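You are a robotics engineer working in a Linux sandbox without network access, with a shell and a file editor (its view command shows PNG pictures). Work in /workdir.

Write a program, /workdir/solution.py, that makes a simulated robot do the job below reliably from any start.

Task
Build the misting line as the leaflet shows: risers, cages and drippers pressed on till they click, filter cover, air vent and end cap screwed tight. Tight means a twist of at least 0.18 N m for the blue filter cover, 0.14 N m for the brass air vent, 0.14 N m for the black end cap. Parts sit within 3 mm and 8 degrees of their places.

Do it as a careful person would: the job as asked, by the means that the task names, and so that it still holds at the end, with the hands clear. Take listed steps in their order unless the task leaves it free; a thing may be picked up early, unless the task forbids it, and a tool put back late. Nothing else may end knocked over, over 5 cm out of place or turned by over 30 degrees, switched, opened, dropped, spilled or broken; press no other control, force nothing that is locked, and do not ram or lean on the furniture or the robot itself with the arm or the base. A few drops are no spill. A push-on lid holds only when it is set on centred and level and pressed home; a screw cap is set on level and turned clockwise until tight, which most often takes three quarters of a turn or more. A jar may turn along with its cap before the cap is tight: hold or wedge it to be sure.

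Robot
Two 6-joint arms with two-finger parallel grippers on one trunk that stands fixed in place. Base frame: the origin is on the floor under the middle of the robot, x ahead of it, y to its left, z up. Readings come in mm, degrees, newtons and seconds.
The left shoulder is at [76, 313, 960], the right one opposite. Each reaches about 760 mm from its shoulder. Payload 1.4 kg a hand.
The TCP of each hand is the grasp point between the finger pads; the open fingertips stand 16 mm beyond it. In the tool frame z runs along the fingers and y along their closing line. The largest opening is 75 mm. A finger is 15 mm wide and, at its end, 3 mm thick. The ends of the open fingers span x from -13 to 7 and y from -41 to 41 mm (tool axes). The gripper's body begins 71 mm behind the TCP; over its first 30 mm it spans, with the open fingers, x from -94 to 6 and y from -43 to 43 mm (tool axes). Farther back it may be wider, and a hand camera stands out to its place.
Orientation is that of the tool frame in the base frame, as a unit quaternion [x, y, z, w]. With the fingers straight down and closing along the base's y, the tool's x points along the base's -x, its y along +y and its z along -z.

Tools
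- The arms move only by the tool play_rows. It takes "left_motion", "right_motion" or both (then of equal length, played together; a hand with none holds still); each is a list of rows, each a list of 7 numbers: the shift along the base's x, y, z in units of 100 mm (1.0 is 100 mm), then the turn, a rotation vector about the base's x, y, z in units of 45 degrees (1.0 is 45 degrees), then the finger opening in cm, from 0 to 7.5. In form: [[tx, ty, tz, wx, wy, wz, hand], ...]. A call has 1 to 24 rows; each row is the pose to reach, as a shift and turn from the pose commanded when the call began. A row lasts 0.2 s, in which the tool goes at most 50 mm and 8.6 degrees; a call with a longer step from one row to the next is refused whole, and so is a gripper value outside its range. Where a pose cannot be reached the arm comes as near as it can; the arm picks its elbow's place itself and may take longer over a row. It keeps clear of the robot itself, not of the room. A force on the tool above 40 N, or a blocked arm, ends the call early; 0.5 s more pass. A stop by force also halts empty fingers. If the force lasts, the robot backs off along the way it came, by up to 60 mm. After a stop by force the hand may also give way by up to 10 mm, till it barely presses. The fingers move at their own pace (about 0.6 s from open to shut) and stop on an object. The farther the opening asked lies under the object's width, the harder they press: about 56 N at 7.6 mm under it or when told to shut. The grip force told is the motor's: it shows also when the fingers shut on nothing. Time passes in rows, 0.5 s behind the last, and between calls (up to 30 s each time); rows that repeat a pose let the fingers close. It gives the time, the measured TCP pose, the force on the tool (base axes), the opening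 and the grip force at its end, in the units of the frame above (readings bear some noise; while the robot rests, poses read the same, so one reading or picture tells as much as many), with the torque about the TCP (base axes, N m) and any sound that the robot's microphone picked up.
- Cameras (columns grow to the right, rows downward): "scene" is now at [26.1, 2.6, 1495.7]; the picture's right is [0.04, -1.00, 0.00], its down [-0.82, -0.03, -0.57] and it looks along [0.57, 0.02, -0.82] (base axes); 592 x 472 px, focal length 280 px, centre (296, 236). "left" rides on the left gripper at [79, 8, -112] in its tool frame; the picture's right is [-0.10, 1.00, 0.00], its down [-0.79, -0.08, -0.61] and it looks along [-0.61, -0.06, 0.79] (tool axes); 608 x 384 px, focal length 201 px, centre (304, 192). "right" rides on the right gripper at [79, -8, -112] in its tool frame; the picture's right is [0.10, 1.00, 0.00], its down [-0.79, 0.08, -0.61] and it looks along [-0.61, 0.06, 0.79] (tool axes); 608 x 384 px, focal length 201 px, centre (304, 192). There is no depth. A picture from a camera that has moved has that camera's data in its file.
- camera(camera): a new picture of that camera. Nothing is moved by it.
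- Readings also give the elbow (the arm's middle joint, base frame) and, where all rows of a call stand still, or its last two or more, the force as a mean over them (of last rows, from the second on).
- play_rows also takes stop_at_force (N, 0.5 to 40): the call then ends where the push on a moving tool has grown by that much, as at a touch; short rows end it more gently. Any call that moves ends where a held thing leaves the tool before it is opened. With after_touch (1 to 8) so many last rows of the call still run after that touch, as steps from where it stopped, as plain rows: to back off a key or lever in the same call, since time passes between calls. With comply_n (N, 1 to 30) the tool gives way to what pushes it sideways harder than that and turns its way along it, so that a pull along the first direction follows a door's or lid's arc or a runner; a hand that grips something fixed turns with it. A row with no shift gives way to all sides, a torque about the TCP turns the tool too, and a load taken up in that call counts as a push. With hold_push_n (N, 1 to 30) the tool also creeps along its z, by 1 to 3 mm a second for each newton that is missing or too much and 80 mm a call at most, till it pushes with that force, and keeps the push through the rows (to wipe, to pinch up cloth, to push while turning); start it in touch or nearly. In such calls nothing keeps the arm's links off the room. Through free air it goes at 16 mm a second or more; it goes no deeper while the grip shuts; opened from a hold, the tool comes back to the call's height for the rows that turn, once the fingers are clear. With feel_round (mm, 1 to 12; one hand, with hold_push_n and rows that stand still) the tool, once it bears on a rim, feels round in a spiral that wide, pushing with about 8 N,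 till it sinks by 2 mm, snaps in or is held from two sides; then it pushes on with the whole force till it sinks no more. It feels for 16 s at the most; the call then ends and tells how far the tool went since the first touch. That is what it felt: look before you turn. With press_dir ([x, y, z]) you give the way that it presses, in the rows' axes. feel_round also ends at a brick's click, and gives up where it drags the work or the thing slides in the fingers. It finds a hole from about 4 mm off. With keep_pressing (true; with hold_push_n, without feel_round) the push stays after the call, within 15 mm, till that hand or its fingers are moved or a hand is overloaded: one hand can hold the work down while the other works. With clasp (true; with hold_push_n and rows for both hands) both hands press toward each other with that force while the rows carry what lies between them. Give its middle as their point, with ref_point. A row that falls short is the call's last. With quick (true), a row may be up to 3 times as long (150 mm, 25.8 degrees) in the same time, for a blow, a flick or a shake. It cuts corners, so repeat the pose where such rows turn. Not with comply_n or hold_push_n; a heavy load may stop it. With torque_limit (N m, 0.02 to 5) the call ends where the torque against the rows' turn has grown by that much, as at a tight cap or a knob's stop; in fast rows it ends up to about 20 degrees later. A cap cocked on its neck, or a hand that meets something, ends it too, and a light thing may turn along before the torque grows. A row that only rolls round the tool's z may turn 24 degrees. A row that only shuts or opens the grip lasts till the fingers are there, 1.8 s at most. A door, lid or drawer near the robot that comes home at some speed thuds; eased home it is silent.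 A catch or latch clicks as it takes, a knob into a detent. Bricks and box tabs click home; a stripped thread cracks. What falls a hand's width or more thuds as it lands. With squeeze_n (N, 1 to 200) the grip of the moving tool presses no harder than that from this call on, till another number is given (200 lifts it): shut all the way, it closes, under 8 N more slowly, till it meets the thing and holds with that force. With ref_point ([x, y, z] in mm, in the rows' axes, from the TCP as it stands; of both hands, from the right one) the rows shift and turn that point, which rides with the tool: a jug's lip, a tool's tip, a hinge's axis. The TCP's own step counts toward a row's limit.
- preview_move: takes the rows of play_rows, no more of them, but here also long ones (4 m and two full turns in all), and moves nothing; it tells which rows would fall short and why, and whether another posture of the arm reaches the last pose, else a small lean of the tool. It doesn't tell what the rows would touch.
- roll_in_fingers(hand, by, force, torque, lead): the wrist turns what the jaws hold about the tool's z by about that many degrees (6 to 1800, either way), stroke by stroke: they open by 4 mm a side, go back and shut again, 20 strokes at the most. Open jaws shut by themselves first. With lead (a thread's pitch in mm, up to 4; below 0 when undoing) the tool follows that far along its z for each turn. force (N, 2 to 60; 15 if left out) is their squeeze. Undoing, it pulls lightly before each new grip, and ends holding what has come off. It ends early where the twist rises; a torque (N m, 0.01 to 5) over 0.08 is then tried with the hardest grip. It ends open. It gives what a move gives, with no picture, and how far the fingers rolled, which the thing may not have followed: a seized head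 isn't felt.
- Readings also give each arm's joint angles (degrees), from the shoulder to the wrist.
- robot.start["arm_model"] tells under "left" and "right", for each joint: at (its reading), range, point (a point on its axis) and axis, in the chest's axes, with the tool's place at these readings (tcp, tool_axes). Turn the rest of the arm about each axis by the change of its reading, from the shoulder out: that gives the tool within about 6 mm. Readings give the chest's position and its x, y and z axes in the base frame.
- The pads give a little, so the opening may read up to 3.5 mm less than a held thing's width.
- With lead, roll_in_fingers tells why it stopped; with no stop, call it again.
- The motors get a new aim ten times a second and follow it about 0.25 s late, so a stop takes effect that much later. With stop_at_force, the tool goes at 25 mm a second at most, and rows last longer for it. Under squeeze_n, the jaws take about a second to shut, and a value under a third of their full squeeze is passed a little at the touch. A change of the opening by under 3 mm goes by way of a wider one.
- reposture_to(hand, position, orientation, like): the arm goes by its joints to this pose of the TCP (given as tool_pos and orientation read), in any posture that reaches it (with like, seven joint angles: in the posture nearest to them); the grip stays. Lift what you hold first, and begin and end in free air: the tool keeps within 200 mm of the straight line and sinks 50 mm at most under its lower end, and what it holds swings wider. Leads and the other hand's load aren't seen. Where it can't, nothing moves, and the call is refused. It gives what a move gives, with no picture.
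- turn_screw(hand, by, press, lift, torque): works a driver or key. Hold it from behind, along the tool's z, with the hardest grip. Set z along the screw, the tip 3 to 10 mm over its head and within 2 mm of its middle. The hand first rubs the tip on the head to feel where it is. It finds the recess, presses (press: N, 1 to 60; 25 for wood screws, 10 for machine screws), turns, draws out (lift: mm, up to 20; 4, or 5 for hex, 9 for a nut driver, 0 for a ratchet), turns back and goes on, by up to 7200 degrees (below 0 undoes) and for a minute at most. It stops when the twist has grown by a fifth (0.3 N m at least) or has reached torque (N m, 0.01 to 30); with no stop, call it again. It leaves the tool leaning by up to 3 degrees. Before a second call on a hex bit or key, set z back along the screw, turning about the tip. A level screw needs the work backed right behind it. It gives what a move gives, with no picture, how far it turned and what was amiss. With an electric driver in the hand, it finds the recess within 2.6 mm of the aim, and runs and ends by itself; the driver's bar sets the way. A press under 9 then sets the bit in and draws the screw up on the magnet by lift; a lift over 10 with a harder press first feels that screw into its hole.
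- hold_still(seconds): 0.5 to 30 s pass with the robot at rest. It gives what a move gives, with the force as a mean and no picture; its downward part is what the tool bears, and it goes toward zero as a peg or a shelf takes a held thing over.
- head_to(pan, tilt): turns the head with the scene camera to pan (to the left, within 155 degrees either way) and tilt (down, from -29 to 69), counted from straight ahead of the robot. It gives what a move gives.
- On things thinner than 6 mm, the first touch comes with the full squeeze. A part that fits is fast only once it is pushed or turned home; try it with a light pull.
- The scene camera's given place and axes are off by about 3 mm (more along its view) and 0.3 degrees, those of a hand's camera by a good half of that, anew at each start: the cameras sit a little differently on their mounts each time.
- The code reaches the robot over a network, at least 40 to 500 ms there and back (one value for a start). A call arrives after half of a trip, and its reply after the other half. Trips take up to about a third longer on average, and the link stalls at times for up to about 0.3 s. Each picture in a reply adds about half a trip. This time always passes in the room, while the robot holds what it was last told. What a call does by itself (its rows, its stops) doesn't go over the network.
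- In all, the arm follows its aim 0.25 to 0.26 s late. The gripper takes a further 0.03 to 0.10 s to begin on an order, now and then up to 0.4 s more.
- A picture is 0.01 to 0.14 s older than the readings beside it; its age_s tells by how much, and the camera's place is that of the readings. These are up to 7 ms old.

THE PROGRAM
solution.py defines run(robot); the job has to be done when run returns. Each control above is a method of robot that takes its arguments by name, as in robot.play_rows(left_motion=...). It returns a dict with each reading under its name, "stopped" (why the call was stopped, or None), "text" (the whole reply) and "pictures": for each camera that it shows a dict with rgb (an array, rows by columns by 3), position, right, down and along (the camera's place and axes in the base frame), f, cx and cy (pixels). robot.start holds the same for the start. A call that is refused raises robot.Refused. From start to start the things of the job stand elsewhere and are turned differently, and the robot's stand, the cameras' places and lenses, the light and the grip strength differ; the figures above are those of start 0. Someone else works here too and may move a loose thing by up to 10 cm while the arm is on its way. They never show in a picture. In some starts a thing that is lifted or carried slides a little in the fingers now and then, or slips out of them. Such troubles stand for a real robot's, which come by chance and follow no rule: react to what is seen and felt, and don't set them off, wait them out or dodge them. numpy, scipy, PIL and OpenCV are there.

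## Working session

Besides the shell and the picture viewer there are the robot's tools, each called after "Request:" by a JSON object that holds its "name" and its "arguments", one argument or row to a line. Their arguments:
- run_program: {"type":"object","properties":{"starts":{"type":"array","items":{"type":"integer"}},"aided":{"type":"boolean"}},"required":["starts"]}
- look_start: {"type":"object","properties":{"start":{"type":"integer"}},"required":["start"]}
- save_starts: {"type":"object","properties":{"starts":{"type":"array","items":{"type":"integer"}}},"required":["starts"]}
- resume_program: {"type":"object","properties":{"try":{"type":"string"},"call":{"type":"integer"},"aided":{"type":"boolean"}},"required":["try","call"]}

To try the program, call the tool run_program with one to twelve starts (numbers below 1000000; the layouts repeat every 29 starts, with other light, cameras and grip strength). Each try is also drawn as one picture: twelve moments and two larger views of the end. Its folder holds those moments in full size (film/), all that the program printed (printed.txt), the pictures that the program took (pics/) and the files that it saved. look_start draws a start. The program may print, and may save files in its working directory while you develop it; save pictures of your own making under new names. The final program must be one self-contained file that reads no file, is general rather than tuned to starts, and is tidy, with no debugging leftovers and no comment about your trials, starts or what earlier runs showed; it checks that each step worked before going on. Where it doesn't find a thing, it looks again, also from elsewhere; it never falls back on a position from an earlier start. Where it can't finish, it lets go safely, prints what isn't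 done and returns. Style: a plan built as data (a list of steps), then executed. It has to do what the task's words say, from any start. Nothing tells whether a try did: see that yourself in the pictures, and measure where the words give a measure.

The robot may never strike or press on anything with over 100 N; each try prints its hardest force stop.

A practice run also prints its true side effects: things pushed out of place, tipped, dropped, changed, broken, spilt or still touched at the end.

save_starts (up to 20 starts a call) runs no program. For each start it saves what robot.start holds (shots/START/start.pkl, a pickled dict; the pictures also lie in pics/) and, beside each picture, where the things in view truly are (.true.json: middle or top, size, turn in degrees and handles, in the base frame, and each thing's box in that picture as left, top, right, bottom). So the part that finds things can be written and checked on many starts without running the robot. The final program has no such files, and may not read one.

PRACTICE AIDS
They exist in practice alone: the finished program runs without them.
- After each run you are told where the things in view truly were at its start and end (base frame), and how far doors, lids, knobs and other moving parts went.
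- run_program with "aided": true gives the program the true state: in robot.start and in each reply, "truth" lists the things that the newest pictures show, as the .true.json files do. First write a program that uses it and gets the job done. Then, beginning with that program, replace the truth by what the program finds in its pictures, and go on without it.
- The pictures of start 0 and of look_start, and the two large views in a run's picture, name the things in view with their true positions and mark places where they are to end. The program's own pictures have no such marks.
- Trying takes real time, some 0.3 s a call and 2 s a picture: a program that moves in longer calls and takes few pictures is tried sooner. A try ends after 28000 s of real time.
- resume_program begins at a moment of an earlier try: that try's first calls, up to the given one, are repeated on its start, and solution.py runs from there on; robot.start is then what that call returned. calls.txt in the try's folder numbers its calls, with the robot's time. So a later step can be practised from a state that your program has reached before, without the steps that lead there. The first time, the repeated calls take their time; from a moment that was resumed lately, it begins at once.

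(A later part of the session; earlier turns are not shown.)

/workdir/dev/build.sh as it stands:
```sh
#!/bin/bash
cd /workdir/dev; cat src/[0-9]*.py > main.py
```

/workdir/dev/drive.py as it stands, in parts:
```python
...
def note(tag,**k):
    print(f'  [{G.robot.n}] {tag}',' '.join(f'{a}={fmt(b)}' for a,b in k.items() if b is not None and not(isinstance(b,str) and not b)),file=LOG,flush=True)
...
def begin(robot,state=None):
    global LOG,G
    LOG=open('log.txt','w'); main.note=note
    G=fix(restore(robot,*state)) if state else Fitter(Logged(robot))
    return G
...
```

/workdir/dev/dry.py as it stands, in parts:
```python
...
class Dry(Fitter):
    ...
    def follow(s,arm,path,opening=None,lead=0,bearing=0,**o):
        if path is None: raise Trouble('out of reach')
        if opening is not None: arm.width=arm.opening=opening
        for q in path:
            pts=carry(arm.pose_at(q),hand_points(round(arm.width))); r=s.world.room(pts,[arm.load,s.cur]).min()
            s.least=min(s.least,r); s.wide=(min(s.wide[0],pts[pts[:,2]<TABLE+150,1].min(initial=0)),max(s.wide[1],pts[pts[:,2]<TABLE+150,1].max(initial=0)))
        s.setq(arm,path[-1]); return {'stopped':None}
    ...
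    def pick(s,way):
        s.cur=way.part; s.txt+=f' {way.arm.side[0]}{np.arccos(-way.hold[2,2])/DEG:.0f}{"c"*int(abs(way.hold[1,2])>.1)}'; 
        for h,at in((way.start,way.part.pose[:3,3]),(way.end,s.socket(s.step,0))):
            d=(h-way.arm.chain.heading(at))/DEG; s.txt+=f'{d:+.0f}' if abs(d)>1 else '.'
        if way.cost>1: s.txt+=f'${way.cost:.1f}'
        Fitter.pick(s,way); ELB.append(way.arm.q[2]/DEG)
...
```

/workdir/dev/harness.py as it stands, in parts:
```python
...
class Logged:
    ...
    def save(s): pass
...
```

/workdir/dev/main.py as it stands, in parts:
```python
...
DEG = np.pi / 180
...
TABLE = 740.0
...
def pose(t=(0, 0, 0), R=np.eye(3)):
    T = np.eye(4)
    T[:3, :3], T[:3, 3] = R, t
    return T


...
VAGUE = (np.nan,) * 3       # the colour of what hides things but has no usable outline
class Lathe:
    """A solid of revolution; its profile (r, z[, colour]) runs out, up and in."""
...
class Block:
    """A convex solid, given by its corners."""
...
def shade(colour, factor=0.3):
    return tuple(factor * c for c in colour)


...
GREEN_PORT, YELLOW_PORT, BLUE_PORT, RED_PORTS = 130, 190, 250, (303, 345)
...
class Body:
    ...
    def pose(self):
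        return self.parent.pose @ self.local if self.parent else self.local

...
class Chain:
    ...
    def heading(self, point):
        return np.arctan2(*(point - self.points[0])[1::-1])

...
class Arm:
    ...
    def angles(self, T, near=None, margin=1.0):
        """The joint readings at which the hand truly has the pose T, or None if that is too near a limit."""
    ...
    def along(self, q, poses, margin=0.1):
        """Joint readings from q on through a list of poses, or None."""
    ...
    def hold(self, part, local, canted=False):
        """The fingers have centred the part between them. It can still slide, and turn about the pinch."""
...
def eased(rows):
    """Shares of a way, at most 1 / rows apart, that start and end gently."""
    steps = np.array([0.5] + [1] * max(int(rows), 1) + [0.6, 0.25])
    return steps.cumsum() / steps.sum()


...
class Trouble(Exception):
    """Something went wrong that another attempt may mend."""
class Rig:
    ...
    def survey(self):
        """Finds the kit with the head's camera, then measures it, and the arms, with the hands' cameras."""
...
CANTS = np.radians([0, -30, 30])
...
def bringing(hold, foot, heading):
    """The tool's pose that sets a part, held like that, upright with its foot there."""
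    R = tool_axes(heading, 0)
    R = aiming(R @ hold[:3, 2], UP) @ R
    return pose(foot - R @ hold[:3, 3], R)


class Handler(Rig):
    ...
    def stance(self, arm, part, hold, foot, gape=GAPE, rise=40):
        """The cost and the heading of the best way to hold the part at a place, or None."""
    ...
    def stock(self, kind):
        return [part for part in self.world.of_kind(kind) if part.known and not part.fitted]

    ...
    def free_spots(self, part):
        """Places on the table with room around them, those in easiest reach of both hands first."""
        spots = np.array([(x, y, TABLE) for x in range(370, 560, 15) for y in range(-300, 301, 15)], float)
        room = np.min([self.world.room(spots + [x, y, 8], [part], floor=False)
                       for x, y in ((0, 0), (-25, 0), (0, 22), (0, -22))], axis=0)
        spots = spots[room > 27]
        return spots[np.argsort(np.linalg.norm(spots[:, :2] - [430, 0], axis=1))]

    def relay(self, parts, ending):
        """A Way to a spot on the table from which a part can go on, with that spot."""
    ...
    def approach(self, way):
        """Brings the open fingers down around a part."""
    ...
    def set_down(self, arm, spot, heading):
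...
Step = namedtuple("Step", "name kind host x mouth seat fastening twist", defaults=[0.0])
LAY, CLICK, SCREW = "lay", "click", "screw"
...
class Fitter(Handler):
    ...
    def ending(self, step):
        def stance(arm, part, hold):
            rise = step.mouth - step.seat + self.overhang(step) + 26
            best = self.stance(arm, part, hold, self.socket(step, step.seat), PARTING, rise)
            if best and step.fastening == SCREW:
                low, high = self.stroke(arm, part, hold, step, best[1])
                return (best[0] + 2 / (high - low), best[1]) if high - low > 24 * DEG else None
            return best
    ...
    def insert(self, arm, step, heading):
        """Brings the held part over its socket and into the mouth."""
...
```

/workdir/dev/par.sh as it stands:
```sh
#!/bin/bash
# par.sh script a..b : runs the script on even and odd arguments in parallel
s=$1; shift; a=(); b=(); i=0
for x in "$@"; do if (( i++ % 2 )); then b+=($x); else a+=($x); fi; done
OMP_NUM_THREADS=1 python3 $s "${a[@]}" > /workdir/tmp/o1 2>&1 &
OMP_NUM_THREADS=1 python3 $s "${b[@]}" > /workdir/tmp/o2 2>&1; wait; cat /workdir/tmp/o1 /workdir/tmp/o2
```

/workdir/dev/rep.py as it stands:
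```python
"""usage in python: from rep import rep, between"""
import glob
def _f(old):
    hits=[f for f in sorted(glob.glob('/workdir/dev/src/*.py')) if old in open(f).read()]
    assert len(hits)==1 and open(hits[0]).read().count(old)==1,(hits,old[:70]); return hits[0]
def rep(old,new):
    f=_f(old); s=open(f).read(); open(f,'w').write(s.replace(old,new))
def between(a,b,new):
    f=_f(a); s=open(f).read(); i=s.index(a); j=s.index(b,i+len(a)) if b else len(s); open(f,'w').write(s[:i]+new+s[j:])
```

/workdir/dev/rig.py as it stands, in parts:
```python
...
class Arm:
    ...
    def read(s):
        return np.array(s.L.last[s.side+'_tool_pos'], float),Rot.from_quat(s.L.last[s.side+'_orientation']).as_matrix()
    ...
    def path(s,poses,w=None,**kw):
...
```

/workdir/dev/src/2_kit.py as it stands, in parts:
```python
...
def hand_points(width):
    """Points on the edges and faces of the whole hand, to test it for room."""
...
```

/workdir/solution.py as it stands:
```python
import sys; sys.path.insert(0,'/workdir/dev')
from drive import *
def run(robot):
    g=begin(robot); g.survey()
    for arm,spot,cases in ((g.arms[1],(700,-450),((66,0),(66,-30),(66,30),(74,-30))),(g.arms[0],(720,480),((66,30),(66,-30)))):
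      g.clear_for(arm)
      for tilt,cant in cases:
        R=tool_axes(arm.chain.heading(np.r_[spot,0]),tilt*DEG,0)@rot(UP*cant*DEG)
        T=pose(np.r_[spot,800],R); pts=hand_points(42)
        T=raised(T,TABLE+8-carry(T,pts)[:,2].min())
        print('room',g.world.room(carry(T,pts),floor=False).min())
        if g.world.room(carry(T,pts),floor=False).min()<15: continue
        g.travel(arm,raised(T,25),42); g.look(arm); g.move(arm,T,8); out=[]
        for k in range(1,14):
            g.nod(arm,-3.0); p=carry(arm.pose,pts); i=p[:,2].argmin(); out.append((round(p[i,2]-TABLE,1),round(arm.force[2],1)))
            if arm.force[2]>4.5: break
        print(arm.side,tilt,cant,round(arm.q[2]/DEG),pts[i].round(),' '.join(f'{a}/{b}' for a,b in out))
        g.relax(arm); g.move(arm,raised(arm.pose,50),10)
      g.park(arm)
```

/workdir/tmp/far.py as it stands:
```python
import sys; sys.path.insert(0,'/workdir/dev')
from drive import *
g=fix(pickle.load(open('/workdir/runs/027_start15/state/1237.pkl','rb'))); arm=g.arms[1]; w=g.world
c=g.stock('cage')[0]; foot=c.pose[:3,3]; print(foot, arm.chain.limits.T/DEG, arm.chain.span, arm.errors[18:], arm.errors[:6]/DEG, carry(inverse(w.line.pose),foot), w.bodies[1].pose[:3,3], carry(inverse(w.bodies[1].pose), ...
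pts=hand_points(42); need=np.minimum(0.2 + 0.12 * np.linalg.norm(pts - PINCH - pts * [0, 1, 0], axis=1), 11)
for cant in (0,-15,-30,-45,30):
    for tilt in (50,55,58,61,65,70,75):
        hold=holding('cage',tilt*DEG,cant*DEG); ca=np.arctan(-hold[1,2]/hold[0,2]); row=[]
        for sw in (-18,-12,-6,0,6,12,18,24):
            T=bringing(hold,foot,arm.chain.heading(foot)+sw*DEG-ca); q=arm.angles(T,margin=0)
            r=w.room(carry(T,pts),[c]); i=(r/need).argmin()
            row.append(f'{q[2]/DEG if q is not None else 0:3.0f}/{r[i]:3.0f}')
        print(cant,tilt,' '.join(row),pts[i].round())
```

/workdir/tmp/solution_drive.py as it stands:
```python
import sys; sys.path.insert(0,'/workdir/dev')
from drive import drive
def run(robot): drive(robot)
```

View /workdir/runs/030_start21/film.png

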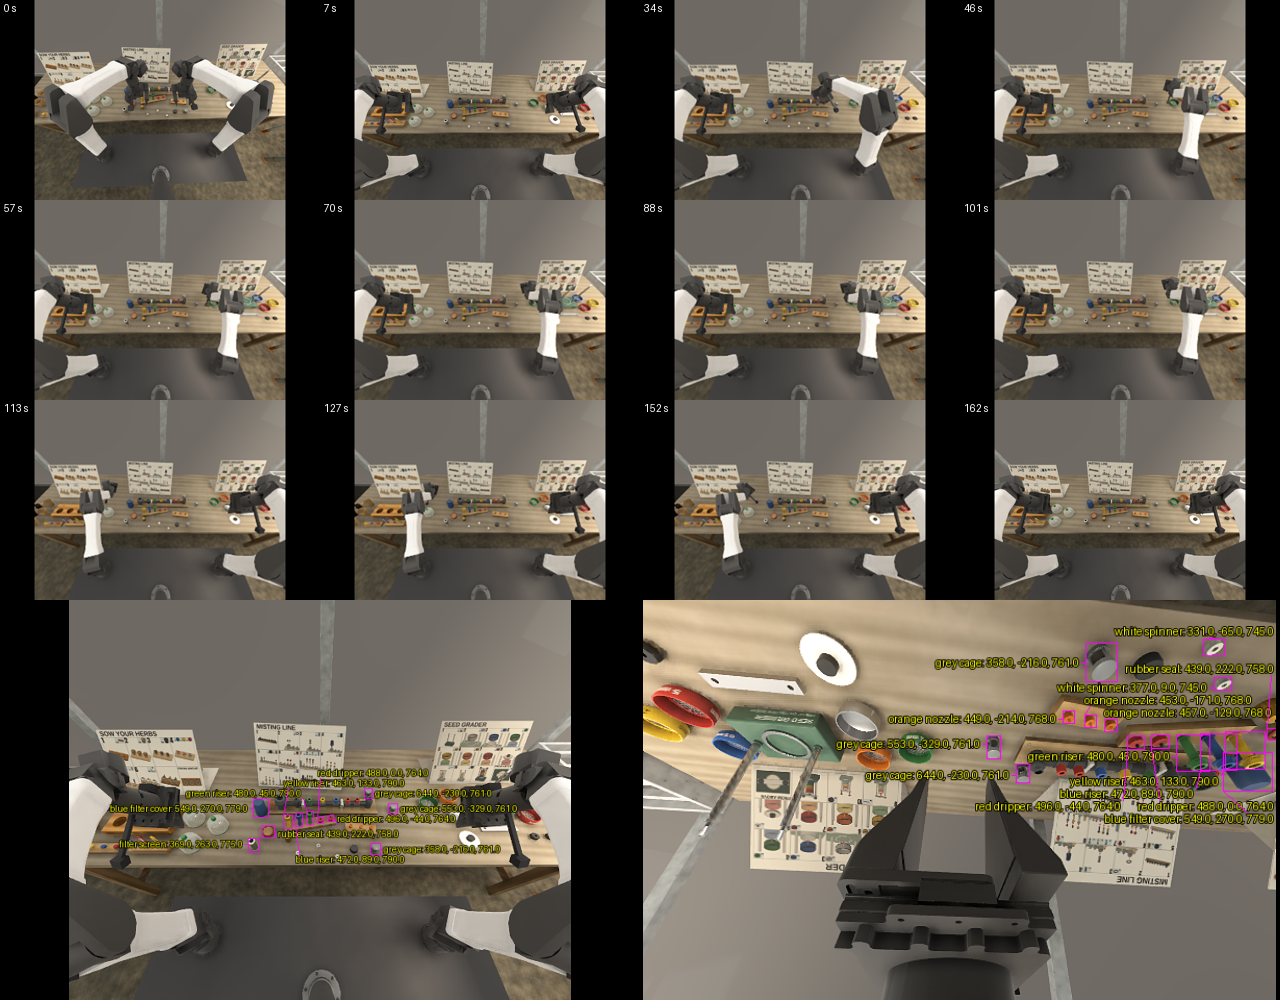

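```bash
cd /workdir; python3 - <<'E'
s=open('solution.py').read()
s=s.replace("((g.arms[1],(700,-450),((66,0),(66,-30),(66,30),(74,-30))),(g.arms[0],(720,480),((66,30),(66,-30))))","((g.arms[1],(735,-295),((66,0),(66,-30),(66,30),(74,-30),(66,-45),(66,-15))),)").replace("<15: continue","<8: continue")
open('solution.py','w').write(s)
E
```

```text
(no output)
```

Request:
{"name": "run_program", "arguments": {
  "starts": [4]
}}

```text
start 4: the program ran to its end; ended at 221 s after 120 calls; force stops 0; side effects: none; picture: runs/031_start4/film.png
truly, at the start (base frame, mm): orange nozzle middle [509.0, -102.0, 768.0], turned -98.0 degrees; white spinner middle [450.0, 137.0, 745.0], turned -96.0 degrees; orange nozzle middle [503.0, -145.0, 768.0], turned -98.0 degrees; white spinner middle [439.0, 43.0, 745.0], turned -66.0 degrees; orange nozzle middle [496.0, -188.0, 768.0], turned -98.0 degrees; white spinner middle [450.0, -17.0, 745.0], turned -79.0 degrees; filter screen middle [570.0, 262.0, 775.0], turned -77.0 degrees; rubber seal middle [505.0, 277.0, 758.0], turned -95.0 degrees; green riser middle [499.0, 100.0, 790.0], turned -90.0 degrees; grey cage middle [403.0, -243.0, 761.0], turned -95.0 degrees; yellow riser middle [500.0, 190.0, 790.0], turned -90.0 degrees; grey cage middle [455.0, -270.0, 761.0], turned -130.0 degrees; blue riser middle [499.0, 145.0, 790.0], turned -90.0 degrees; grey cage middle [784.0, -182.0, 761.0], turned -62.0 degrees; red dripper middle [499.0, 55.0, 764.0], turned -90.0 degrees; red dripper middle [499.0, 10.0, 764.0], turned -90.0 degrees
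truly, at the end (base frame, mm): orange nozzle middle [509.0, -102.0, 768.0], turned -98.0 degrees; white spinner middle [450.0, 137.0, 745.0], turned -96.0 degrees; orange nozzle middle [503.0, -145.0, 768.0], turned -98.0 degrees; white spinner middle [439.0, 43.0, 745.0], turned -66.0 degrees; orange nozzle middle [496.0, -188.0, 768.0], turned -98.0 degrees; white spinner middle [450.0, -17.0, 745.0], turned -79.0 degrees; filter screen middle [570.0, 262.0, 775.0], turned -77.0 degrees; rubber seal middle [505.0, 277.0, 758.0], turned -95.0 degrees; green riser middle [499.0, 100.0, 790.0], turned -90.0 degrees; grey cage middle [403.0, -243.0, 761.0], turned -95.0 degrees; yellow riser middle [500.0, 190.0, 790.0], turned -90.0 degrees; grey cage middle [455.0, -270.0, 761.0], turned -130.0 degrees; blue riser middle [499.0, 145.0, 790.0], turned -90.0 degrees; grey cage middle [784.0, -182.0, 761.0], turned -62.0 degrees; red dripper middle [499.0, 55.0, 764.0], turned -90.0 degrees; red dripper middle [499.0, 10.0, 764.0], turned -90.0 degrees
room 30.0
right 66 0 76 [ 104.  -28. -123.] 4.0/1.0 0.2/0.3 -1.8/2.2 -1.9/2.7 -2.0/4.0 -2.4/3.2 -2.4/4.7
room 30.0
right 66 -30 77 [ 104.   28. -123.] 7.7/0.4 4.5/0.1 0.6/0.4 -0.9/0.6 -4.7/0.6 -8.8/1.2 -13.2/1.4 -13.6/0.6 -14.4/3.0 -14.5/3.4 -14.4/4.0 -15.0/4.1 -14.8/5.0
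room 20.007356163814052
right 66 30 77 [ 104.  -28. -123.] 6.6/0.6 3.6/0.0 -0.1/0.0 -4.4/0.9 -7.8/0.8 -8.3/1.9 -8.5/3.9 -7.4/1.5 -8.7/4.1 -8.9/3.4 -9.2/5.4
room 30.0
right 74 -30 83 [ 104.   28. -123.] 8.2/0.2 4.8/0.3 1.6/1.8 -2.8/0.3 -7.3/-0.8 -12.5/0.1 -14.3/0.4 -14.9/1.7 -15.2/2.2 -15.7/3.6 -15.5/2.5 -16.0/4.4 -15.8/5.9
room 30.0
right 66 -45 77 [ 104.   28. -123.] 7.5/0.9 5.0/0.2 0.8/-0.4 -3.7/0.7 -5.9/2.1 -5.5/-0.4 -6.6/2.2 -7.8/2.7 -8.2/2.9 -9.3/2.0 -9.6/3.1 -10.6/2.8 -10.3/3.4
room 30.0
right 66 -15 76 [ 104.   28. -123.] 5.3/0.1 3.5/1.5 -1.0/0.9 -3.1/0.1 -7.0/0.6 -7.4/2.1 -7.3/2.4 -7.9/3.7 -8.4/5.6
```

```bash
cd /workdir/dev; cp ../tmp/solution_drive.py ../solution.py; cat > ../tmp/e2.py <<'E'
import sys; sys.path.insert(0,'/workdir/dev')
from rep import rep, between
rep('''    lens = Block(VAGUE, [(x, y, z) for x, z in ((68, -118), (88, -104), (104, -123), (85, -138)) for y in (-28, 28)])
''','''    lens = Block(VAGUE, [(x, side * y, z) for side in (1, -1)
                         for x, y, z in ((68, 28, -118), (88, 16, -104), (103, 12, -123), (85, 28, -138))])
''')
rep("max(0.0, 60 - min(q[2], top[2]) / DEG) / 50","(max(0.0, 62 - min(q[2], top[2]) / DEG) / 24) ** 2")
rep("58, 61, 63, 65])","58, 61, 63, 65, 67])")
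E
python3 ../tmp/e2.py; ./build.sh; ./par.sh dry.py $(seq 0 28) | sed 's/ | end cap r[0-9]*\.\.\(\$1\.[0-9]\)\?<1[0-9]*>//; s/cover l[0-9]*\.\.\(\$1\.[0-9]\)\?<1[0-9]*>//'
```

```text
0 23s/3 [-382.  429.] elb [61. 68. 69. 77.]  | vent l40.+25$2.7<45>
2 25s/3 [-394.  435.] elb [41. 61. 67. 76.]  | vent l40.+25$2.5<50> | blue cage r61..$1.4
4 25s/3 [-322.  443.] elb [26. 64. 67. 76.]  | vent l40.+25$2.5<50> | blue cage r63+12.$3.7
6 26s/3 [-385.  382.] elb [53. 66. 69. 81.]  | vent l55.+12$2.0<65>
8 24s/3 [-316.  455.] elb [55. 66. 70. 86.]  | vent l40.+25$2.1<60> | yellow cage r61..$1.1
10 27s/3 [-400.  441.] elb [58. 66. 69. 78.]  | vent l50.+12$2.0<65>
12 21s/4 [-409.  356.] elb [62. 66. 70. 84.]  | vent r55..$1.6<80>
14 25s/3 [-389.  409.] elb [56. 65. 69. 74.] cover l63-12.$1.6<100> | vent l40.+25$2.7<45>
16 29s/3 [-382.  421.] elb [57. 65. 71. 87.]  | vent l50.+12$2.0<65>
18 28s/3 [-347.  440.] elb [55. 62. 69. 87.]  | vent l55.+12$2.0<65>
20 28s/3 [-336.  434.] elb [59. 67. 72. 87.]  | vent l40.+25$2.5<50>
22 28s/3 [-399.  388.] elb [59. 66. 70. 79.] cover l45-6.$1.1<120> | vent l40.+25$2.5<50>
24 28s/3 [-356.  412.] elb [56. 63. 69. 79.]  | vent l40.+25$2.5<50> | blue spinner l50+25.$1.1
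26 26s/3 [-379.  446.] elb [53. 65. 67. 82.]  | vent l40.+25$2.5<50> | green cage r61..$1.4
28 26s/3 [-383.  401.] elb [49. 62. 68. 73.]  | vent l40.+25$2.5<50>
1 24s/2 [-368.  403.] elb [56. 63. 69. 81.]  | vent l40.+25$2.7<45>
3 24s/3 [-405.  382.] elb [54. 61. 68. 74.]  | end cap r45-12.$1.1<120> | vent l40.+25$3.5<35>
5 27s/3 [-396.  395.] elb [54. 66. 69. 74.]  | vent l40.+25$2.7<45> | blue cage r50-6.$1.0
7 26s/3 [-377.  411.] elb [62. 66. 67. 83.]  | vent l55.+12$2.0<65>
9 28s/3 [-366.  410.] elb [54. 66. 70. 86.]  | vent l40.+25$2.5<50> | green cage r61..$1.2
11 30s/3 [-346.  441.] elb [51. 63. 67. 76.]  | vent l40.+25$2.7<45> | green cage r61..$1.4
13 27s/3 [-344.  411.] elb [52. 64. 69. 75.] cover l63-25.$2.0<95> | vent l40.+25$2.5<50> | green cage r61..$1.4
15 32s/4 [-389.  391.] elb [32. 63. 68. 76.]  | vent l40.+25$2.5<50> | blue cage r63c+36+43$3.0 r55..
17 26s/3 [-374.  426.] elb [59. 64. 69. 77.]  | vent l45.+25$2.3<55>
19 28s/3 [-356.  387.] elb [52. 64. 68. 85.]  | vent l40.+25$2.5<50> | green cage r61..$1.4
21 22s/4 [-404.  446.] elb [65. 67. 71. 78.]  | vent r55.+6$1.8<75>
23 29s/3 [-353.  388.] elb [55. 66. 69. 86.] cover l45-12.$1.1<120> | vent l55.+12$2.0<65> | green cage r61..$1.2
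25 29s/3 [-373.  403.] elb [53. 62. 68. 75.]  | vent l40.+25$2.5<50> | green cage r63..$1.8
27 26s/3 [-372.  424.] elb [49. 63. 68. 76.]  | vent l40.+25$2.8<45> | green cage r61..$1.4
```

```bash
cd /workdir/dev; cat > ../tmp/e3.py <<'E'
import sys; sys.path.insert(0,'/workdir/dev')
from rep import rep, between
rep('''    lens = Block(VAGUE, [(x, side * y, z) for side in (1, -1)
                         for x, y, z in ((68, 28, -118), (88, 16, -104), (103, 12, -123), (85, 28, -138))])
''','''    lens = Block(VAGUE, [(x, lens_y + side * y, z) for side in (1, -1)
                         for x, y, z in ((68, 25, -118), (88, 10, -104), (103, 6, -123), (85, 25, -138))])
''')
rep("def hand_points(width):","def hand_points(width, lens_y):")
rep("points = [hand_points(round(self.width if width is None else width))]","points = [hand_points(round(self.width if width is None else width), self.mount[1, 3])]")
rep("points, share = hand_points(round(width)), 1.5","points, share = hand_points(round(width), arm.mount[1, 3]), 1.5")
between('''    def relay(self, parts, ending):''','''    def approach(self, way):''','''    def route(self, parts, ending):
        """The best Way for one of the parts. Where one carry is too awkward, it ends at a spot on the table."""
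        best, stop = self.way(parts, ending), None
        least = best.cost if best else np.inf
        for cant, part in itertools.product(CANTS, parts):
            if least > AWKWARD and self.way([part], lambda *_: (0, 0), cant=cant):
                for spot in self.free_spots(part)[::5][:24]:
                    first = self.way([part], lambda arm, _, hold: self.stance(arm, part, hold, spot), cant=cant)
                    second = first and self.way([part], ending, spot)
                    if second:
                        cost = first.cost + second.cost + 0.5 + abs(cant)
                        if cost < least:
                            best, stop, least = first, spot, cost
                        break
        if best is None:
            raise Trouble(f"no way to bring a {parts[0].kind} to its place")
        return best, stop

''')
rep('''            way, spot = self.way(parts, self.ending(step)), None
            if way is None:
                way, spot = self.relay(parts, self.ending(step))
''','''            way, spot = self.route(parts, self.ending(step))
''')
rep('''GAPE = 13 ''','''AWKWARD = 2.8   # the cost from which a carry in two stages is considered
GAPE = 13 ''')
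E
python3 ../tmp/e3.py; ./build.sh; sed -i 's/hand_points(round(arm.width))/hand_points(round(arm.width),arm.mount[1,3])/' dry.py; ./par.sh dry.py 4 15 2 3 25 27
```

```text
4 31s/5 [-326.  443.] elb [38. 64. 67. 76.] cover l50..$1.1<120> | end cap r40..$1.1<110> | vent l40.+25$2.5<50> | blue cage r63c+36+43$1.4 r55..
2 26s/3 [-394.  435.] elb [41. 61. 67. 76.] cover l55..$1.6<120> | end cap r45..$1.1<110> | vent l40.+25$2.5<50> | blue cage r61..$1.4
25 28s/3 [-373.  403.] elb [53. 62. 68. 78.] cover l50..$1.1<120> | end cap r50..$1.1<120> | vent l45.+12$2.4<50> | green cage r63..$1.8
15 32s/4 [-389.  391.] elb [32. 63. 68. 76.] cover l45..$1.1<120> | end cap r40..$1.1<110> | vent l40.+25$2.5<50> | blue cage r63c+36+43$2.1 r55..
3 34s/11 [-405.  382.] elb [58. 61. 69. 74.] cover l63..$1.5<100> | end cap r45-12.$1.1<120> | vent l45.+25$3.5<35>
27 27s/3 [-372.  424.] elb [51. 63. 68. 76.] cover l55..$1.2<120> | end cap r40..$1.1<110> | vent l40.+25$2.7<45> | green cage r61..$1.4
```

```bash
cd /workdir/dev; sed -i 's/hand_points(42)/hand_points(42,arm.mount[1,3])/; s/(0,-15,-30,-45,30)/(-15,-30)/; s/(50,55,58,61,65,70,75)/(61,63,65,67,70)/' ../tmp/far.py; cat >> ../tmp/far.py <<'E'
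way,spot=g.route([c],g.ending(PLAN[-1])); print(way.cost,np.arccos(-way.hold[2,2])/DEG,arm.angles(bringing(way.hold,foot,way.start))/DEG)
for d in (8,14,20):
    c.local=pose(foot+[d,0,0])
    try: way,spot=g.route([c],g.ending(PLAN[-1])); print(d,way.cost,np.arccos(-way.hold[2,2])/DEG,arm.angles(bringing(way.hold,c.pose[:3,3],way.start))/DEG)
    except Trouble as e: print(d,e)
E
python3 ../tmp/far.py | tail -14
```

```text
-15 61   0/-10   0/-15  17/ -4  25/  6  26/ 14  23/ 14   0/ 14   0/ 14 [ 103.   -2. -123.]
-15 63   0/-14  19/-15  29/ -5  33/  4  34/  8  32/  8  27/  8   0/  8 [ 103.   -2. -123.]
-15 65   0/-14  29/-14  35/ -5  38/  1  39/  2  37/  2  33/  2  24/  2 [ 103.   -2. -123.]
-15 67  24/-14  35/-10  40/ -6  42/ -3  43/ -3  41/ -3  38/ -3  31/ -3 [ 103.   -2. -123.]
-15 70  33/-12  40/-12  45/-12  47/-12  47/-12  46/-12  43/-12  38/-12 [ 103.   -2. -123.]
-30 61   0/-15   0/ -3  17/  6  28/ 16  31/ 22  31/ 22  28/ 22  17/ 22 [ 103.   -2. -123.]
-30 63   0/-15   0/ -5  29/  5  34/ 14  37/ 16  37/ 16  34/ 16  29/ 16 [ 103.   -2. -123.]
-30 65   0/-14  26/ -5  35/  5  39/ 10  41/ 11  41/ 11  39/ 11  34/ 11 [ 103.   -2. -123.]
-30 67   0/-12  32/ -5  39/  3  43/  5  45/  5  45/  5  43/  5  38/  5 [ 103.   -2. -123.]
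-30 70  28/ -5  38/ -5  44/ -3  47/ -3  49/ -3  49/ -3  47/ -3  43/ -3 [ 103.   -2. -123.]
1.4520088897151817 62.999999999993435 [ 11.07  82.78  36.83  -4.02  85.51 -33.31]
8 2.5488302732615895 62.999999999993435 [ 10.95  87.79  26.43   1.37  85.49 -33.31]
14 3.8669821701140883 64.99999999999295 [ 10.82  89.96  23.64  -0.03  85.38 -33.18]
20 no way to bring a cage to its place
```

```bash
cd /workdir; cat > solution.py <<'E'
import sys; sys.path.insert(0,'/workdir/dev')
from drive import *
import drive as D
def run(robot):
    g=begin(robot); g.survey(); arm=g.arms[1]
    print('## far',file=D.LOG)
    try:
        c=max(g.stock('cage'),key=lambda c:c.pose[0,3]); home=c.pose[:3,3]
        step=Step('x','cage','manifold',BLUE_PORT,136,127,CLICK)
        way,spot=g.route([c],g.ending(step)); note('way',at=home,cost=way.cost,tilt=np.arccos(-way.hold[2,2])/DEG,spot=spot)
        for k in range(4):
            g.pick(way)
            if k<3: g.set_down(arm,home*[1,1,0]+[0,0,TABLE],way.start); note('down',part=c,d=c.pose[:3,3]-home)
        g.set_down(arm,spot if spot is not None else g.free_spots(c)[0],way.end if spot is not None else arm.chain.heading(g.free_spots(c)[0])); note('down',part=c)
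    except Trouble as e: note('trouble',what=str(e))
    g.robot.save()
E
```

```text
(no output)
```

Request:
{"name": "run_program", "arguments": {
  "starts": [33,44,62,73,102,31]
}}

```text
start 33: the program ran to its end; ended at 171 s after 97 calls; force stops 0; side effects: mist cage is still touched; picture: runs/032_start33/film.png
truly, at the start (base frame, mm): orange nozzle middle [509.0, -102.0, 768.0], turned -98.0 degrees; white spinner middle [450.0, 137.0, 745.0], turned -96.0 degrees; orange nozzle middle [503.0, -145.0, 768.0], turned -98.0 degrees; white spinner middle [439.0, 43.0, 745.0], turned -66.0 degrees; orange nozzle middle [496.0, -188.0, 768.0], turned -98.0 degrees; white spinner middle [450.0, -17.0, 745.0], turned -79.0 degrees; filter screen middle [570.0, 262.0, 775.0], turned -77.0 degrees; rubber seal middle [505.0, 277.0, 758.0], turned -95.0 degrees; green riser middle [499.0, 100.0, 790.0], turned -90.0 degrees; grey cage middle [403.0, -243.0, 761.0], turned -95.0 degrees; yellow riser middle [500.0, 190.0, 790.0], turned -90.0 degrees; grey cage middle [455.0, -270.0, 761.0], turned -130.0 degrees; blue riser middle [499.0, 145.0, 790.0], turned -90.0 degrees; grey cage middle [784.0, -182.0, 761.0], turned -62.0 degrees; red dripper middle [499.0, 55.0, 764.0], turned -90.0 degrees; red dripper middle [499.0, 10.0, 764.0], turned -90.0 degrees
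truly, at the end (base frame, mm): orange nozzle middle [509.0, -102.0, 768.0], turned -98.0 degrees; white spinner middle [450.0, 137.0, 745.0], turned -96.0 degrees; orange nozzle middle [503.0, -145.0, 768.0], turned -98.0 degrees; white spinner middle [439.0, 43.0, 745.0], turned -66.0 degrees; orange nozzle middle [496.0, -188.0, 768.0], turned -98.0 degrees; white spinner middle [450.0, -17.0, 745.0], turned -79.0 degrees; filter screen middle [570.0, 262.0, 775.0], turned -77.0 degrees; rubber seal middle [505.0, 277.0, 758.0], turned -95.0 degrees; green riser middle [499.0, 100.0, 790.0], turned -90.0 degrees; grey cage middle [403.0, -243.0, 761.0], turned -95.0 degrees; yellow riser middle [500.0, 190.0, 790.0], turned -90.0 degrees; grey cage middle [455.0, -270.0, 761.0], turned -130.0 degrees; blue riser middle [499.0, 145.0, 790.0], turned -90.0 degrees; grey cage middle [781.0, -182.0, 779.0], turned -61.0 degrees; red dripper middle [499.0, 55.0, 764.0], turned -90.0 degrees; red dripper middle [499.0, 10.0, 764.0], turned -90.0 degrees

start 44: the program ran to its end; ended at 176 s after 113 calls; force stops 0; side effects: none; picture: runs/032_start44/film.png
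truly, at the start (base frame, mm): orange nozzle middle [530.0, -120.0, 768.0], turned -93.0 degrees; white spinner middle [458.0, 18.0, 745.0], turned -75.0 degrees; orange nozzle middle [528.0, -163.0, 768.0], turned -93.0 degrees; white spinner middle [398.0, 23.0, 745.0], turned -83.0 degrees; orange nozzle middle [525.0, -206.0, 768.0], turned -93.0 degrees; white spinner middle [395.0, 76.0, 745.0], turned -70.0 degrees; filter screen middle [498.0, 313.0, 775.0], turned -68.0 degrees; rubber seal middle [499.0, 248.0, 758.0], turned -100.0 degrees; green riser middle [513.0, 80.0, 790.0], turned -86.0 degrees; grey cage middle [444.0, -187.0, 761.0], turned -116.0 degrees; yellow riser middle [507.0, 170.0, 790.0], turned -86.0 degrees; grey cage middle [519.0, -289.0, 761.0], turned -71.0 degrees; blue riser middle [510.0, 125.0, 790.0], turned -86.0 degrees; grey cage middle [787.0, -171.0, 761.0], turned -117.0 degrees; red dripper middle [516.0, 35.0, 764.0], turned -86.0 degrees; red dripper middle [520.0, -10.0, 764.0], turned -86.0 degrees
truly, at the end (base frame, mm): orange nozzle middle [530.0, -120.0, 768.0], turned -93.0 degrees; white spinner middle [458.0, 18.0, 745.0], turned -75.0 degrees; orange nozzle middle [528.0, -163.0, 768.0], turned -93.0 degrees; white spinner middle [398.0, 23.0, 745.0], turned -83.0 degrees; orange nozzle middle [525.0, -206.0, 768.0], turned -93.0 degrees; white spinner middle [395.0, 76.0, 745.0], turned -70.0 degrees; filter screen middle [498.0, 313.0, 775.0], turned -68.0 degrees; rubber seal middle [499.0, 248.0, 758.0], turned -100.0 degrees; green riser middle [513.0, 80.0, 790.0], turned -86.0 degrees; grey cage middle [444.0, -187.0, 761.0], turned -116.0 degrees; yellow riser middle [507.0, 170.0, 790.0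], turned -86.0 degrees; grey cage middle [519.0, -289.0, 761.0], turned -71.0 degrees; blue riser middle [510.0, 125.0, 790.0], turned -86.0 degrees; grey cage middle [384.0, -31.0, 761.0], turned -111.0 degrees; red dripper middle [516.0, 35.0, 764.0], turned -86.0 degrees; red dripper middle [520.0, -10.0, 764.0], turned -86.0 degrees

start 62: the program ran to its end; ended at 240 s after 119 calls; force stops 0; side effects: none; picture: runs/032_start62/film.png
truly, at the start (base frame, mm): orange nozzle middle [509.0, -102.0, 768.0], turned -98.0 degrees; white spinner middle [450.0, 137.0, 745.0], turned -96.0 degrees; orange nozzle middle [503.0, -145.0, 768.0], turned -98.0 degrees; white spinner middle [439.0, 44.0, 745.0], turned -66.0 degrees; orange nozzle middle [496.0, -187.0, 768.0], turned -98.0 degrees; white spinner middle [450.0, -17.0, 745.0], turned -79.0 degrees; filter screen middle [570.0, 262.0, 775.0], turned -77.0 degrees; rubber seal middle [505.0, 277.0, 758.0], turned -95.0 degrees; green riser middle [499.0, 100.0, 790.0], turned -90.0 degrees; grey cage middle [403.0, -242.0, 761.0], turned -94.0 degrees; yellow riser middle [500.0, 190.0, 790.0], turned -90.0 degrees; grey cage middle [455.0, -270.0, 761.0], turned -130.0 degrees; blue riser middle [499.0, 145.0, 790.0], turned -90.0 degrees; grey cage middle [784.0, -182.0, 761.0], turned -62.0 degrees; red dripper middle [499.0, 55.0, 764.0], turned -90.0 degrees; red dripper middle [499.0, 10.0, 764.0], turned -90.0 degrees
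truly, at the end (base frame, mm): orange nozzle middle [509.0, -102.0, 768.0], turned -98.0 degrees; white spinner middle [450.0, 137.0, 745.0], turned -96.0 degrees; orange nozzle middle [503.0, -145.0, 768.0], turned -98.0 degrees; white spinner middle [439.0, 44.0, 745.0], turned -66.0 degrees; orange nozzle middle [496.0, -187.0, 768.0], turned -98.0 degrees; white spinner middle [450.0, -17.0, 745.0], turned -79.0 degrees; filter screen middle [570.0, 262.0, 775.0], turned -77.0 degrees; rubber seal middle [505.0, 277.0, 758.0], turned -95.0 degrees; green riser middle [499.0, 100.0, 790.0], turned -90.0 degrees; grey cage middle [403.0, -242.0, 761.0], turned -94.0 degrees; yellow riser middle [500.0, 190.0, 790.0], turned -90.0 degrees; grey cage middle [455.0, -270.0, 761.0], turned -130.0 degrees; blue riser middle [499.0, 145.0, 790.0], turned -90.0 degrees; grey cage middle [407.0, 1.0, 761.0], turned -37.0 degrees; red dripper middle [499.0, 55.0, 764.0], turned -90.0 degrees; red dripper middle [499.0, 10.0, 764.0], turned -90.0 degrees

start 73: the program ran to its end; ended at 185 s after 112 calls; force stops 0; side effects: none; picture: runs/032_start73/film.png
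truly, at the start (base frame, mm): orange nozzle middle [530.0, -120.0, 768.0], turned -93.0 degrees; white spinner middle [458.0, 18.0, 745.0], turned -75.0 degrees; orange nozzle middle [528.0, -163.0, 768.0], turned -93.0 degrees; white spinner middle [398.0, 23.0, 745.0], turned -83.0 degrees; orange nozzle middle [525.0, -206.0, 768.0], turned -93.0 degrees; white spinner middle [395.0, 76.0, 745.0], turned -70.0 degrees; filter screen middle [498.0, 313.0, 775.0], turned -68.0 degrees; rubber seal middle [499.0, 248.0, 758.0], turned -100.0 degrees; green riser middle [513.0, 80.0, 790.0], turned -86.0 degrees; grey cage middle [444.0, -187.0, 761.0], turned -116.0 degrees; yellow riser middle [507.0, 170.0, 790.0], turned -86.0 degrees; grey cage middle [519.0, -289.0, 761.0], turned -71.0 degrees; blue riser middle [510.0, 125.0, 790.0], turned -86.0 degrees; grey cage middle [787.0, -171.0, 761.0], turned -117.0 degrees; red dripper middle [516.0, 35.0, 764.0], turned -86.0 degrees; red dripper middle [520.0, -10.0, 764.0], turned -86.0 degrees
truly, at the end (base frame, mm): orange nozzle middle [530.0, -120.0, 768.0], turned -93.0 degrees; white spinner middle [458.0, 18.0, 745.0], turned -75.0 degrees; orange nozzle middle [528.0, -163.0, 768.0], turned -93.0 degrees; white spinner middle [398.0, 23.0, 745.0], turned -83.0 degrees; orange nozzle middle [525.0, -206.0, 768.0], turned -93.0 degrees; white spinner middle [395.0, 76.0, 745.0], turned -70.0 degrees; filter screen middle [498.0, 313.0, 775.0], turned -68.0 degrees; rubber seal middle [499.0, 248.0, 758.0], turned -100.0 degrees; green riser middle [513.0, 80.0, 790.0], turned -86.0 degrees; grey cage middle [444.0, -187.0, 761.0], turned -116.0 degrees; yellow riser middle [507.0, 170.0, 790.0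], turned -86.0 degrees; grey cage middle [519.0, -289.0, 761.0], turned -71.0 degrees; blue riser middle [510.0, 125.0, 790.0], turned -86.0 degrees; grey cage middle [388.0, -32.0, 761.0], turned -109.0 degrees; red dripper middle [516.0, 35.0, 764.0], turned -86.0 degrees; red dripper middle [520.0, -10.0, 764.0], turned -86.0 degrees

start 102: the program ran to its end; ended at 184 s after 115 calls; force stops 0; side effects: none; picture: runs/032_start102/film.png
truly, at the start (base frame, mm): orange nozzle middle [530.0, -120.0, 768.0], turned -93.0 degrees; white spinner middle [458.0, 18.0, 745.0], turned -75.0 degrees; orange nozzle middle [528.0, -163.0, 768.0], turned -93.0 degrees; white spinner middle [398.0, 23.0, 745.0], turned -83.0 degrees; orange nozzle middle [525.0, -206.0, 768.0], turned -93.0 degrees; white spinner middle [395.0, 76.0, 745.0], turned -70.0 degrees; filter screen middle [498.0, 313.0, 775.0], turned -68.0 degrees; rubber seal middle [499.0, 248.0, 758.0], turned -100.0 degrees; green riser middle [513.0, 80.0, 790.0], turned -86.0 degrees; grey cage middle [444.0, -187.0, 761.0], turned -116.0 degrees; yellow riser middle [507.0, 170.0, 790.0], turned -86.0 degrees; grey cage middle [519.0, -289.0, 761.0], turned -71.0 degrees; blue riser middle [510.0, 125.0, 790.0], turned -86.0 degrees; grey cage middle [787.0, -171.0, 761.0], turned -117.0 degrees; red dripper middle [516.0, 35.0, 764.0], turned -86.0 degrees; red dripper middle [520.0, -10.0, 764.0], turned -86.0 degrees
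truly, at the end (base frame, mm): orange nozzle middle [530.0, -120.0, 768.0], turned -93.0 degrees; white spinner middle [458.0, 18.0, 745.0], turned -75.0 degrees; orange nozzle middle [528.0, -163.0, 768.0], turned -93.0 degrees; white spinner middle [398.0, 23.0, 745.0], turned -83.0 degrees; orange nozzle middle [525.0, -206.0, 768.0], turned -93.0 degrees; white spinner middle [395.0, 76.0, 745.0], turned -70.0 degrees; filter screen middle [498.0, 313.0, 775.0], turned -68.0 degrees; rubber seal middle [499.0, 248.0, 758.0], turned -100.0 degrees; green riser middle [513.0, 80.0, 790.0], turned -86.0 degrees; grey cage middle [444.0, -187.0, 761.0], turned -116.0 degrees; yellow riser middle [507.0, 170.0, 790.0], turned -86.0 degrees; grey cage middle [519.0, -289.0, 761.0], turned -71.0 degrees; blue riser middle [510.0, 125.0, 790.0], turned -86.0 degrees; grey cage middle [389.0, -47.0, 761.0], turned -118.0 degrees; red dripper middle [516.0, 35.0, 764.0], turned -86.0 degrees; red dripper middle [520.0, -10.0, 764.0], turned -86.0 degrees

start 31: the program ran to its end; ended at 179 s after 117 calls; force stops 0; side effects: none; picture: runs/032_start31/film.png
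truly, at the start (base frame, mm): orange nozzle middle [503.0, -115.0, 768.0], turned -66.0 degrees; white spinner middle [416.0, 104.0, 745.0], turned -100.0 degrees; orange nozzle middle [520.0, -154.0, 768.0], turned -66.0 degrees; white spinner middle [417.0, 42.0, 745.0], turned -86.0 degrees; orange nozzle middle [537.0, -193.0, 768.0], turned -66.0 degrees; white spinner middle [482.0, -48.0, 745.0], turned -115.0 degrees; filter screen middle [551.0, 381.0, 775.0], turned -98.0 degrees; rubber seal middle [458.0, 277.0, 758.0], turned -130.0 degrees; green riser middle [507.0, 98.0, 790.0], turned -78.0 degrees; grey cage middle [400.0, -185.0, 761.0], turned -94.0 degrees; yellow riser middle [488.0, 186.0, 790.0], turned -78.0 degrees; grey cage middle [573.0, -298.0, 761.0], turned -58.0 degrees; blue riser middle [497.0, 142.0, 790.0], turned -78.0 degrees; grey cage middle [780.0, -278.0, 761.0], turned -100.0 degrees; red dripper middle [517.0, 54.0, 764.0], turned -78.0 degrees; red dripper middle [526.0, 10.0, 764.0], turned -78.0 degrees
truly, at the end (base frame, mm): orange nozzle middle [503.0, -115.0, 768.0], turned -66.0 degrees; white spinner middle [416.0, 104.0, 745.0], turned -100.0 degrees; orange nozzle middle [520.0, -154.0, 768.0], turned -66.0 degrees; white spinner middle [417.0, 42.0, 745.0], turned -86.0 degrees; white spinner middle [482.0, -48.0, 745.0], turned -115.0 degrees; filter screen middle [551.0, 381.0, 775.0], turned -98.0 degrees; rubber seal middle [458.0, 277.0, 758.0], turned -130.0 degrees; green riser middle [507.0, 98.0, 790.0], turned -78.0 degrees; grey cage middle [400.0, -185.0, 761.0], turned -94.0 degrees; yellow riser middle [488.0, 186.0, 790.0], turned -78.0 degrees; grey cage middle [573.0, -298.0, 761.0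], turned -58.0 degrees; blue riser middle [497.0, 142.0, 790.0], turned -78.0 degrees; grey cage middle [449.0, -2.0, 761.0], turned -64.0 degrees; red dripper middle [517.0, 54.0, 764.0], turned -78.0 degrees; red dripper middle [526.0, 10.0, 764.0], turned -78.0 degrees; blue filter cover middle [670.0, 341.0, 779.0], turned -57.0 degrees
```

```bash
cd /workdir; for d in runs/032_*; do echo == $d; grep -v "hover\|around" $d/log.txt | cut -c1-110 | sed 's/part=//' | tr '\n' ' ' | sed 's/  */ /g; s/shift=\[[^]]*\]//g'; echo; done
```

```text
== runs/032_start102
## far [17] way at=[784.6 -170.3 739.8] cost=1.16 tilt=63.00 spot=[385.0 -45.0 740.0] [30] rest off=[-0.17 0.23 0.8] elbow=36.90 [31] grip width=27.50 [33] held cage:0.66 width=27.50  [36] held cage:0.60 width=27.50  [42] down cage:0.55 d=[0.56 0.89 0.3] [57] rest off=[0.51 -0.26 1.4] elbow=36.50 [58] grip width=27.90 [60] held cage:0.61 width=27.90  [63] held cage:0.57 width=27.90  [69] down cage:0.62 d=[3.2 2.3 0.25] [81] rest off=[0.04 -0.81 0.5] elbow=31.20 [82] grip width=27.90 [84] held cage:0.60 width=27.90  [87] held cage:0.51 width=27.90  [93] down cage:0.66 d=[0.73 2.0 0.25] [103] rest off=[0.02 0.29 -0.79] elbow=34.90 [104] grip width=27.90 [106] held cage:0.50 width=27.90  [109] held cage:0.59 width=27.90  [115] down cage:0.67 
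== runs/032_start31
## far [17] way at=[776.4 -277.4 739.9] cost=0.60 tilt=58.00 [32] rest off=[0.19 -0.06 1.3] elbow=48.60 [33] grip width=27.70 [35] held cage:0.68 width=27.70  [38] held cage:0.70 width=27.70  [44] down cage:0.70 d=[-1.8 -3.0 -0.01] [55] rest off=[-0.54 0.65 -0.71] elbow=49.70 [56] grip width=27.70 [58] held cage:0.70 width=27.70  [61] held cage:0.69 width=27.70  [67] down cage:0.71 d=[-0.96 -2.9 0.02] [78] rest off=[0.12 0.22 0.72] elbow=49.40 [79] grip width=27.70 [81] held cage:0.72 width=27.70  [84] held cage:0.69 width=27.70  [90] down cage:0.74 d=[-1.7 -0.74 0.05] [103] rest off=[-0.07 1.1 0.66] elbow=49.60 [104] grip width=27.70 [106] held cage:0.72 width=27.70  [109] held cage:0.54 width=27.70  [117] down cage:0.74 
== runs/032_start33
## far [17] way at=[786.0 -187.9 739.8] cost=1.99 tilt=61.00 [37] rest off=[0.37 -0.58 0.61] elbow=29.50 [38] grip width=28.10 [40] held cage:0.67 width=28.10  [43] held cage:0.57 width=28.10  [54] down cage:0.72 d=[-6.3 1.6 -0.02] [72] rest off=[-0.64 -0.66 -1.7] elbow=36.90 [73] grip width=27.80 [75] held cage:0.70 width=27.80  [78] held cage:0.59 width=27.80  [84] down cage:0.74 d=[-2.6 -0.44 0.23] [94] rest off=[0.1 -0.2 -0.43] elbow=26.00 [95] grip width=27.80 [97] held cage:0.72 width=27.80  [97] trouble what=out of reach 
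== runs/032_start44
## far [17] way at=[790.0 -169.7 739.9] cost=1.35 tilt=63.00 spot=[385.0 -30.0 740.0] [28] rest off=[0.25 0.58 0.77] elbow=35.90 [29] grip width=27.60 [31] held cage:0.61 width=27.60  [34] held cage:0.59 width=27.60  [42] down cage:0.66 d=[-0.63 0.63 0.27] [55] rest off=[-0.44 -0.18 -0.53] elbow=36.30 [56] grip width=28.10 [58] held cage:0.51 width=28.10  [61] held cage:0.57 width=28.10  [68] down cage:0.69 d=[-0.01 -1.5 0.24] [79] rest off=[-0.01 0.34 -0.79] elbow=35.40 [80] grip width=27.90 [82] held cage:0.56 width=27.90  [85] held cage:0.48 width=27.90  [91] down cage:0.66 d=[1.2 0.87 0.21] [101] rest off=[0.35 0.13 0.33] elbow=34.30 [102] grip width=27.90 [104] held cage:0.60 width=27.90  [107] held cage:0.57 width=27.90  [113] down cage:0.74 
== runs/032_start62
## far [17] way at=[778.7 -183.7 739.8] cost=1.93 tilt=63.00 [27] rest off=[-0.45 0.51 0.38] elbow=40.30 [28] grip width=27.80 [30] held cage:0.60 width=27.80  [33] held cage:0.71 width=27.80  [42] down cage:0.70 d=[-0.31 0.81 0.03] [52] rest off=[0.22 0.67 -0.74] elbow=39.00 [53] grip width=27.80 [55] held cage:0.70 width=27.80  [58] held cage:0.65 width=27.80  [64] down cage:0.70 d=[-1.9 -2.2 0.16] [75] rest off=[0.91 -0.61 1.3] elbow=40.60 [76] grip width=27.80 [78] held cage:0.64 width=27.80  [81] held cage:0.68 width=27.80  [88] down cage:0.72 d=[-2.7 0.34 0.17] [106] rest off=[-0.54 -0.87 -1.1] elbow=39.50 [107] grip width=27.80 [109] held cage:0.62 width=27.80  [112] held cage:0.50 width=27.80  [119] down cage:0.75 
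== runs/032_start73
## far [17] way at=[787.4 -169.5 739.7] cost=1.32 tilt=63.00 spot=[385.0 -30.0 740.0] [25] rest off=[-0.2 0.79 -0.54] elbow=35.50 [26] grip width=28.00 [28] held cage:0.66 width=28.00  [31] held cage:0.59 width=27.80  [38] down cage:0.63 d=[0.31 0.87 0.34] [46] rest off=[-0.35 0 -0.48] elbow=33.00 [47] grip width=27.80 [49] held cage:0.61 width=27.80  [52] held cage:0.51 width=27.80  [58] down cage:0.66 d=[1.0 1.3 0.36] [68] rest off=[-0.54 -0.1 -0.73] elbow=30.40 [69] grip width=27.80 [71] held cage:0.46 width=27.80  [74] held cage:0.50 width=27.80  [82] down cage:0.66 d=[0.44 -0.51 0.38] [99] rest off=[-0.69 -1.2 -1.7] elbow=32.60 [100] grip width=27.80 [102] held cage:0.59 width=27.80  [105] held cage:0.57 width=27.80  [112] down cage:0.66 
```

```bash
cd /workdir/dev; cat > final.sh <<'E'
#!/bin/bash
# builds the self-contained solution.py
cd /workdir/dev; ./build.sh; grep -v '# DEV$' main.py | cat -s > /dev/null
python3 - <<'P'
import re,ast,collections
s=''.join(l for l in open('/workdir/dev/main.py') if not l.rstrip().endswith('# DEV'))
s=re.sub(r'\n{4,}','\n\n\n',s).rstrip()+'\n'
open('/workdir/solution.py','w').write(s)
t=ast.parse(s); words=collections.Counter(re.findall(r'[A-Za-z_]\w*',s))
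names={n.name for n in ast.walk(t) if isinstance(n,(ast.FunctionDef,ast.ClassDef))}|{n.id for n in ast.walk(t) if isinstance(n,ast.Name)}|{n.attr for n in ast.walk(t) if isinstance(n,ast.Attribute) and isinstance(n.ctx,ast.Store)}|{a.arg for n in ast.walk(t) if isinstance(n,ast.arguments) for a in n.args}
import builtins
print('once:',[n for n in names if words[n]==1 and not hasattr(builtins,n)])
print('lines',s.count('\n'),'long:',[(i+1,len(l)) for i,l in enumerate(s.split('\n')) if len(l)>120])
P
E
chmod +x final.sh; ./final.sh; python3 -m pyflakes ../solution.py 2>&1 | head; sed -n 14,24p ../solution.py
```

```text
once: []
lines 1725 long: [(231, 121), (275, 125), (1571, 122)]
python3.13: No module named pyflakes
import numpy as np
from scipy.spatial import ConvexHull
from scipy.spatial.transform import Rotation

DEG = np.pi / 180
UP = np.array([0.0, 0.0, 1.0])
TABLE = 740.0


# ---------------------------------------------------------------- poses
```

```bash
cd /workdir/dev; cat > ../tmp/e4.py <<'E'
import sys; sys.path.insert(0,'/workdir/dev')
from rep import rep, between
between('''    return [Lathe(colour, [(0, 0), (3.7, 0)''','''

def manifold''','''    return [Lathe(colour, [(0, 0), (3.7, 0), (4.75, 1.5), (4.75, 13.8), (9.5, 13.8), (9.5, 19), (6.75, 19),
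                           (6.75, 75.1), (14.7, 75.1), (14.7, 78.2), (10.9, 78.2), (10.9, 87.7), (7.15, 87.7),
                           (7.15, 78, shade(colour)), (0, 78, shade(colour))])]
''')
rep('''(7.6, 10.1, shade(WHITE, 0.76)), (3.05, 10.1), (3.05, 0, shade(WHITE))])],''','''(7.6, 10.1, shade(WHITE, 0.76)), (3.05, 10.1),
                              (3.05, 0, shade(WHITE))])],''')
rep('''            path = arm.along(q, [bringing(hold, cap.pose[:3, 3], start + (end - start) * share) for share in eased(rows)])
''','''            headings = start + (end - start) * eased(rows)
            path = arm.along(q, [bringing(hold, cap.pose[:3, 3], heading) for heading in headings])
''')
E
python3 ../tmp/e4.py; ./final.sh; python3 -c "
import sys; sys.path.insert(0,'/workdir'); import solution; print(len(solution.PLAN))"; cp ../solution.py ../tmp/final_v1.py
```

```text
once: []
lines 1727 long: []
19
```

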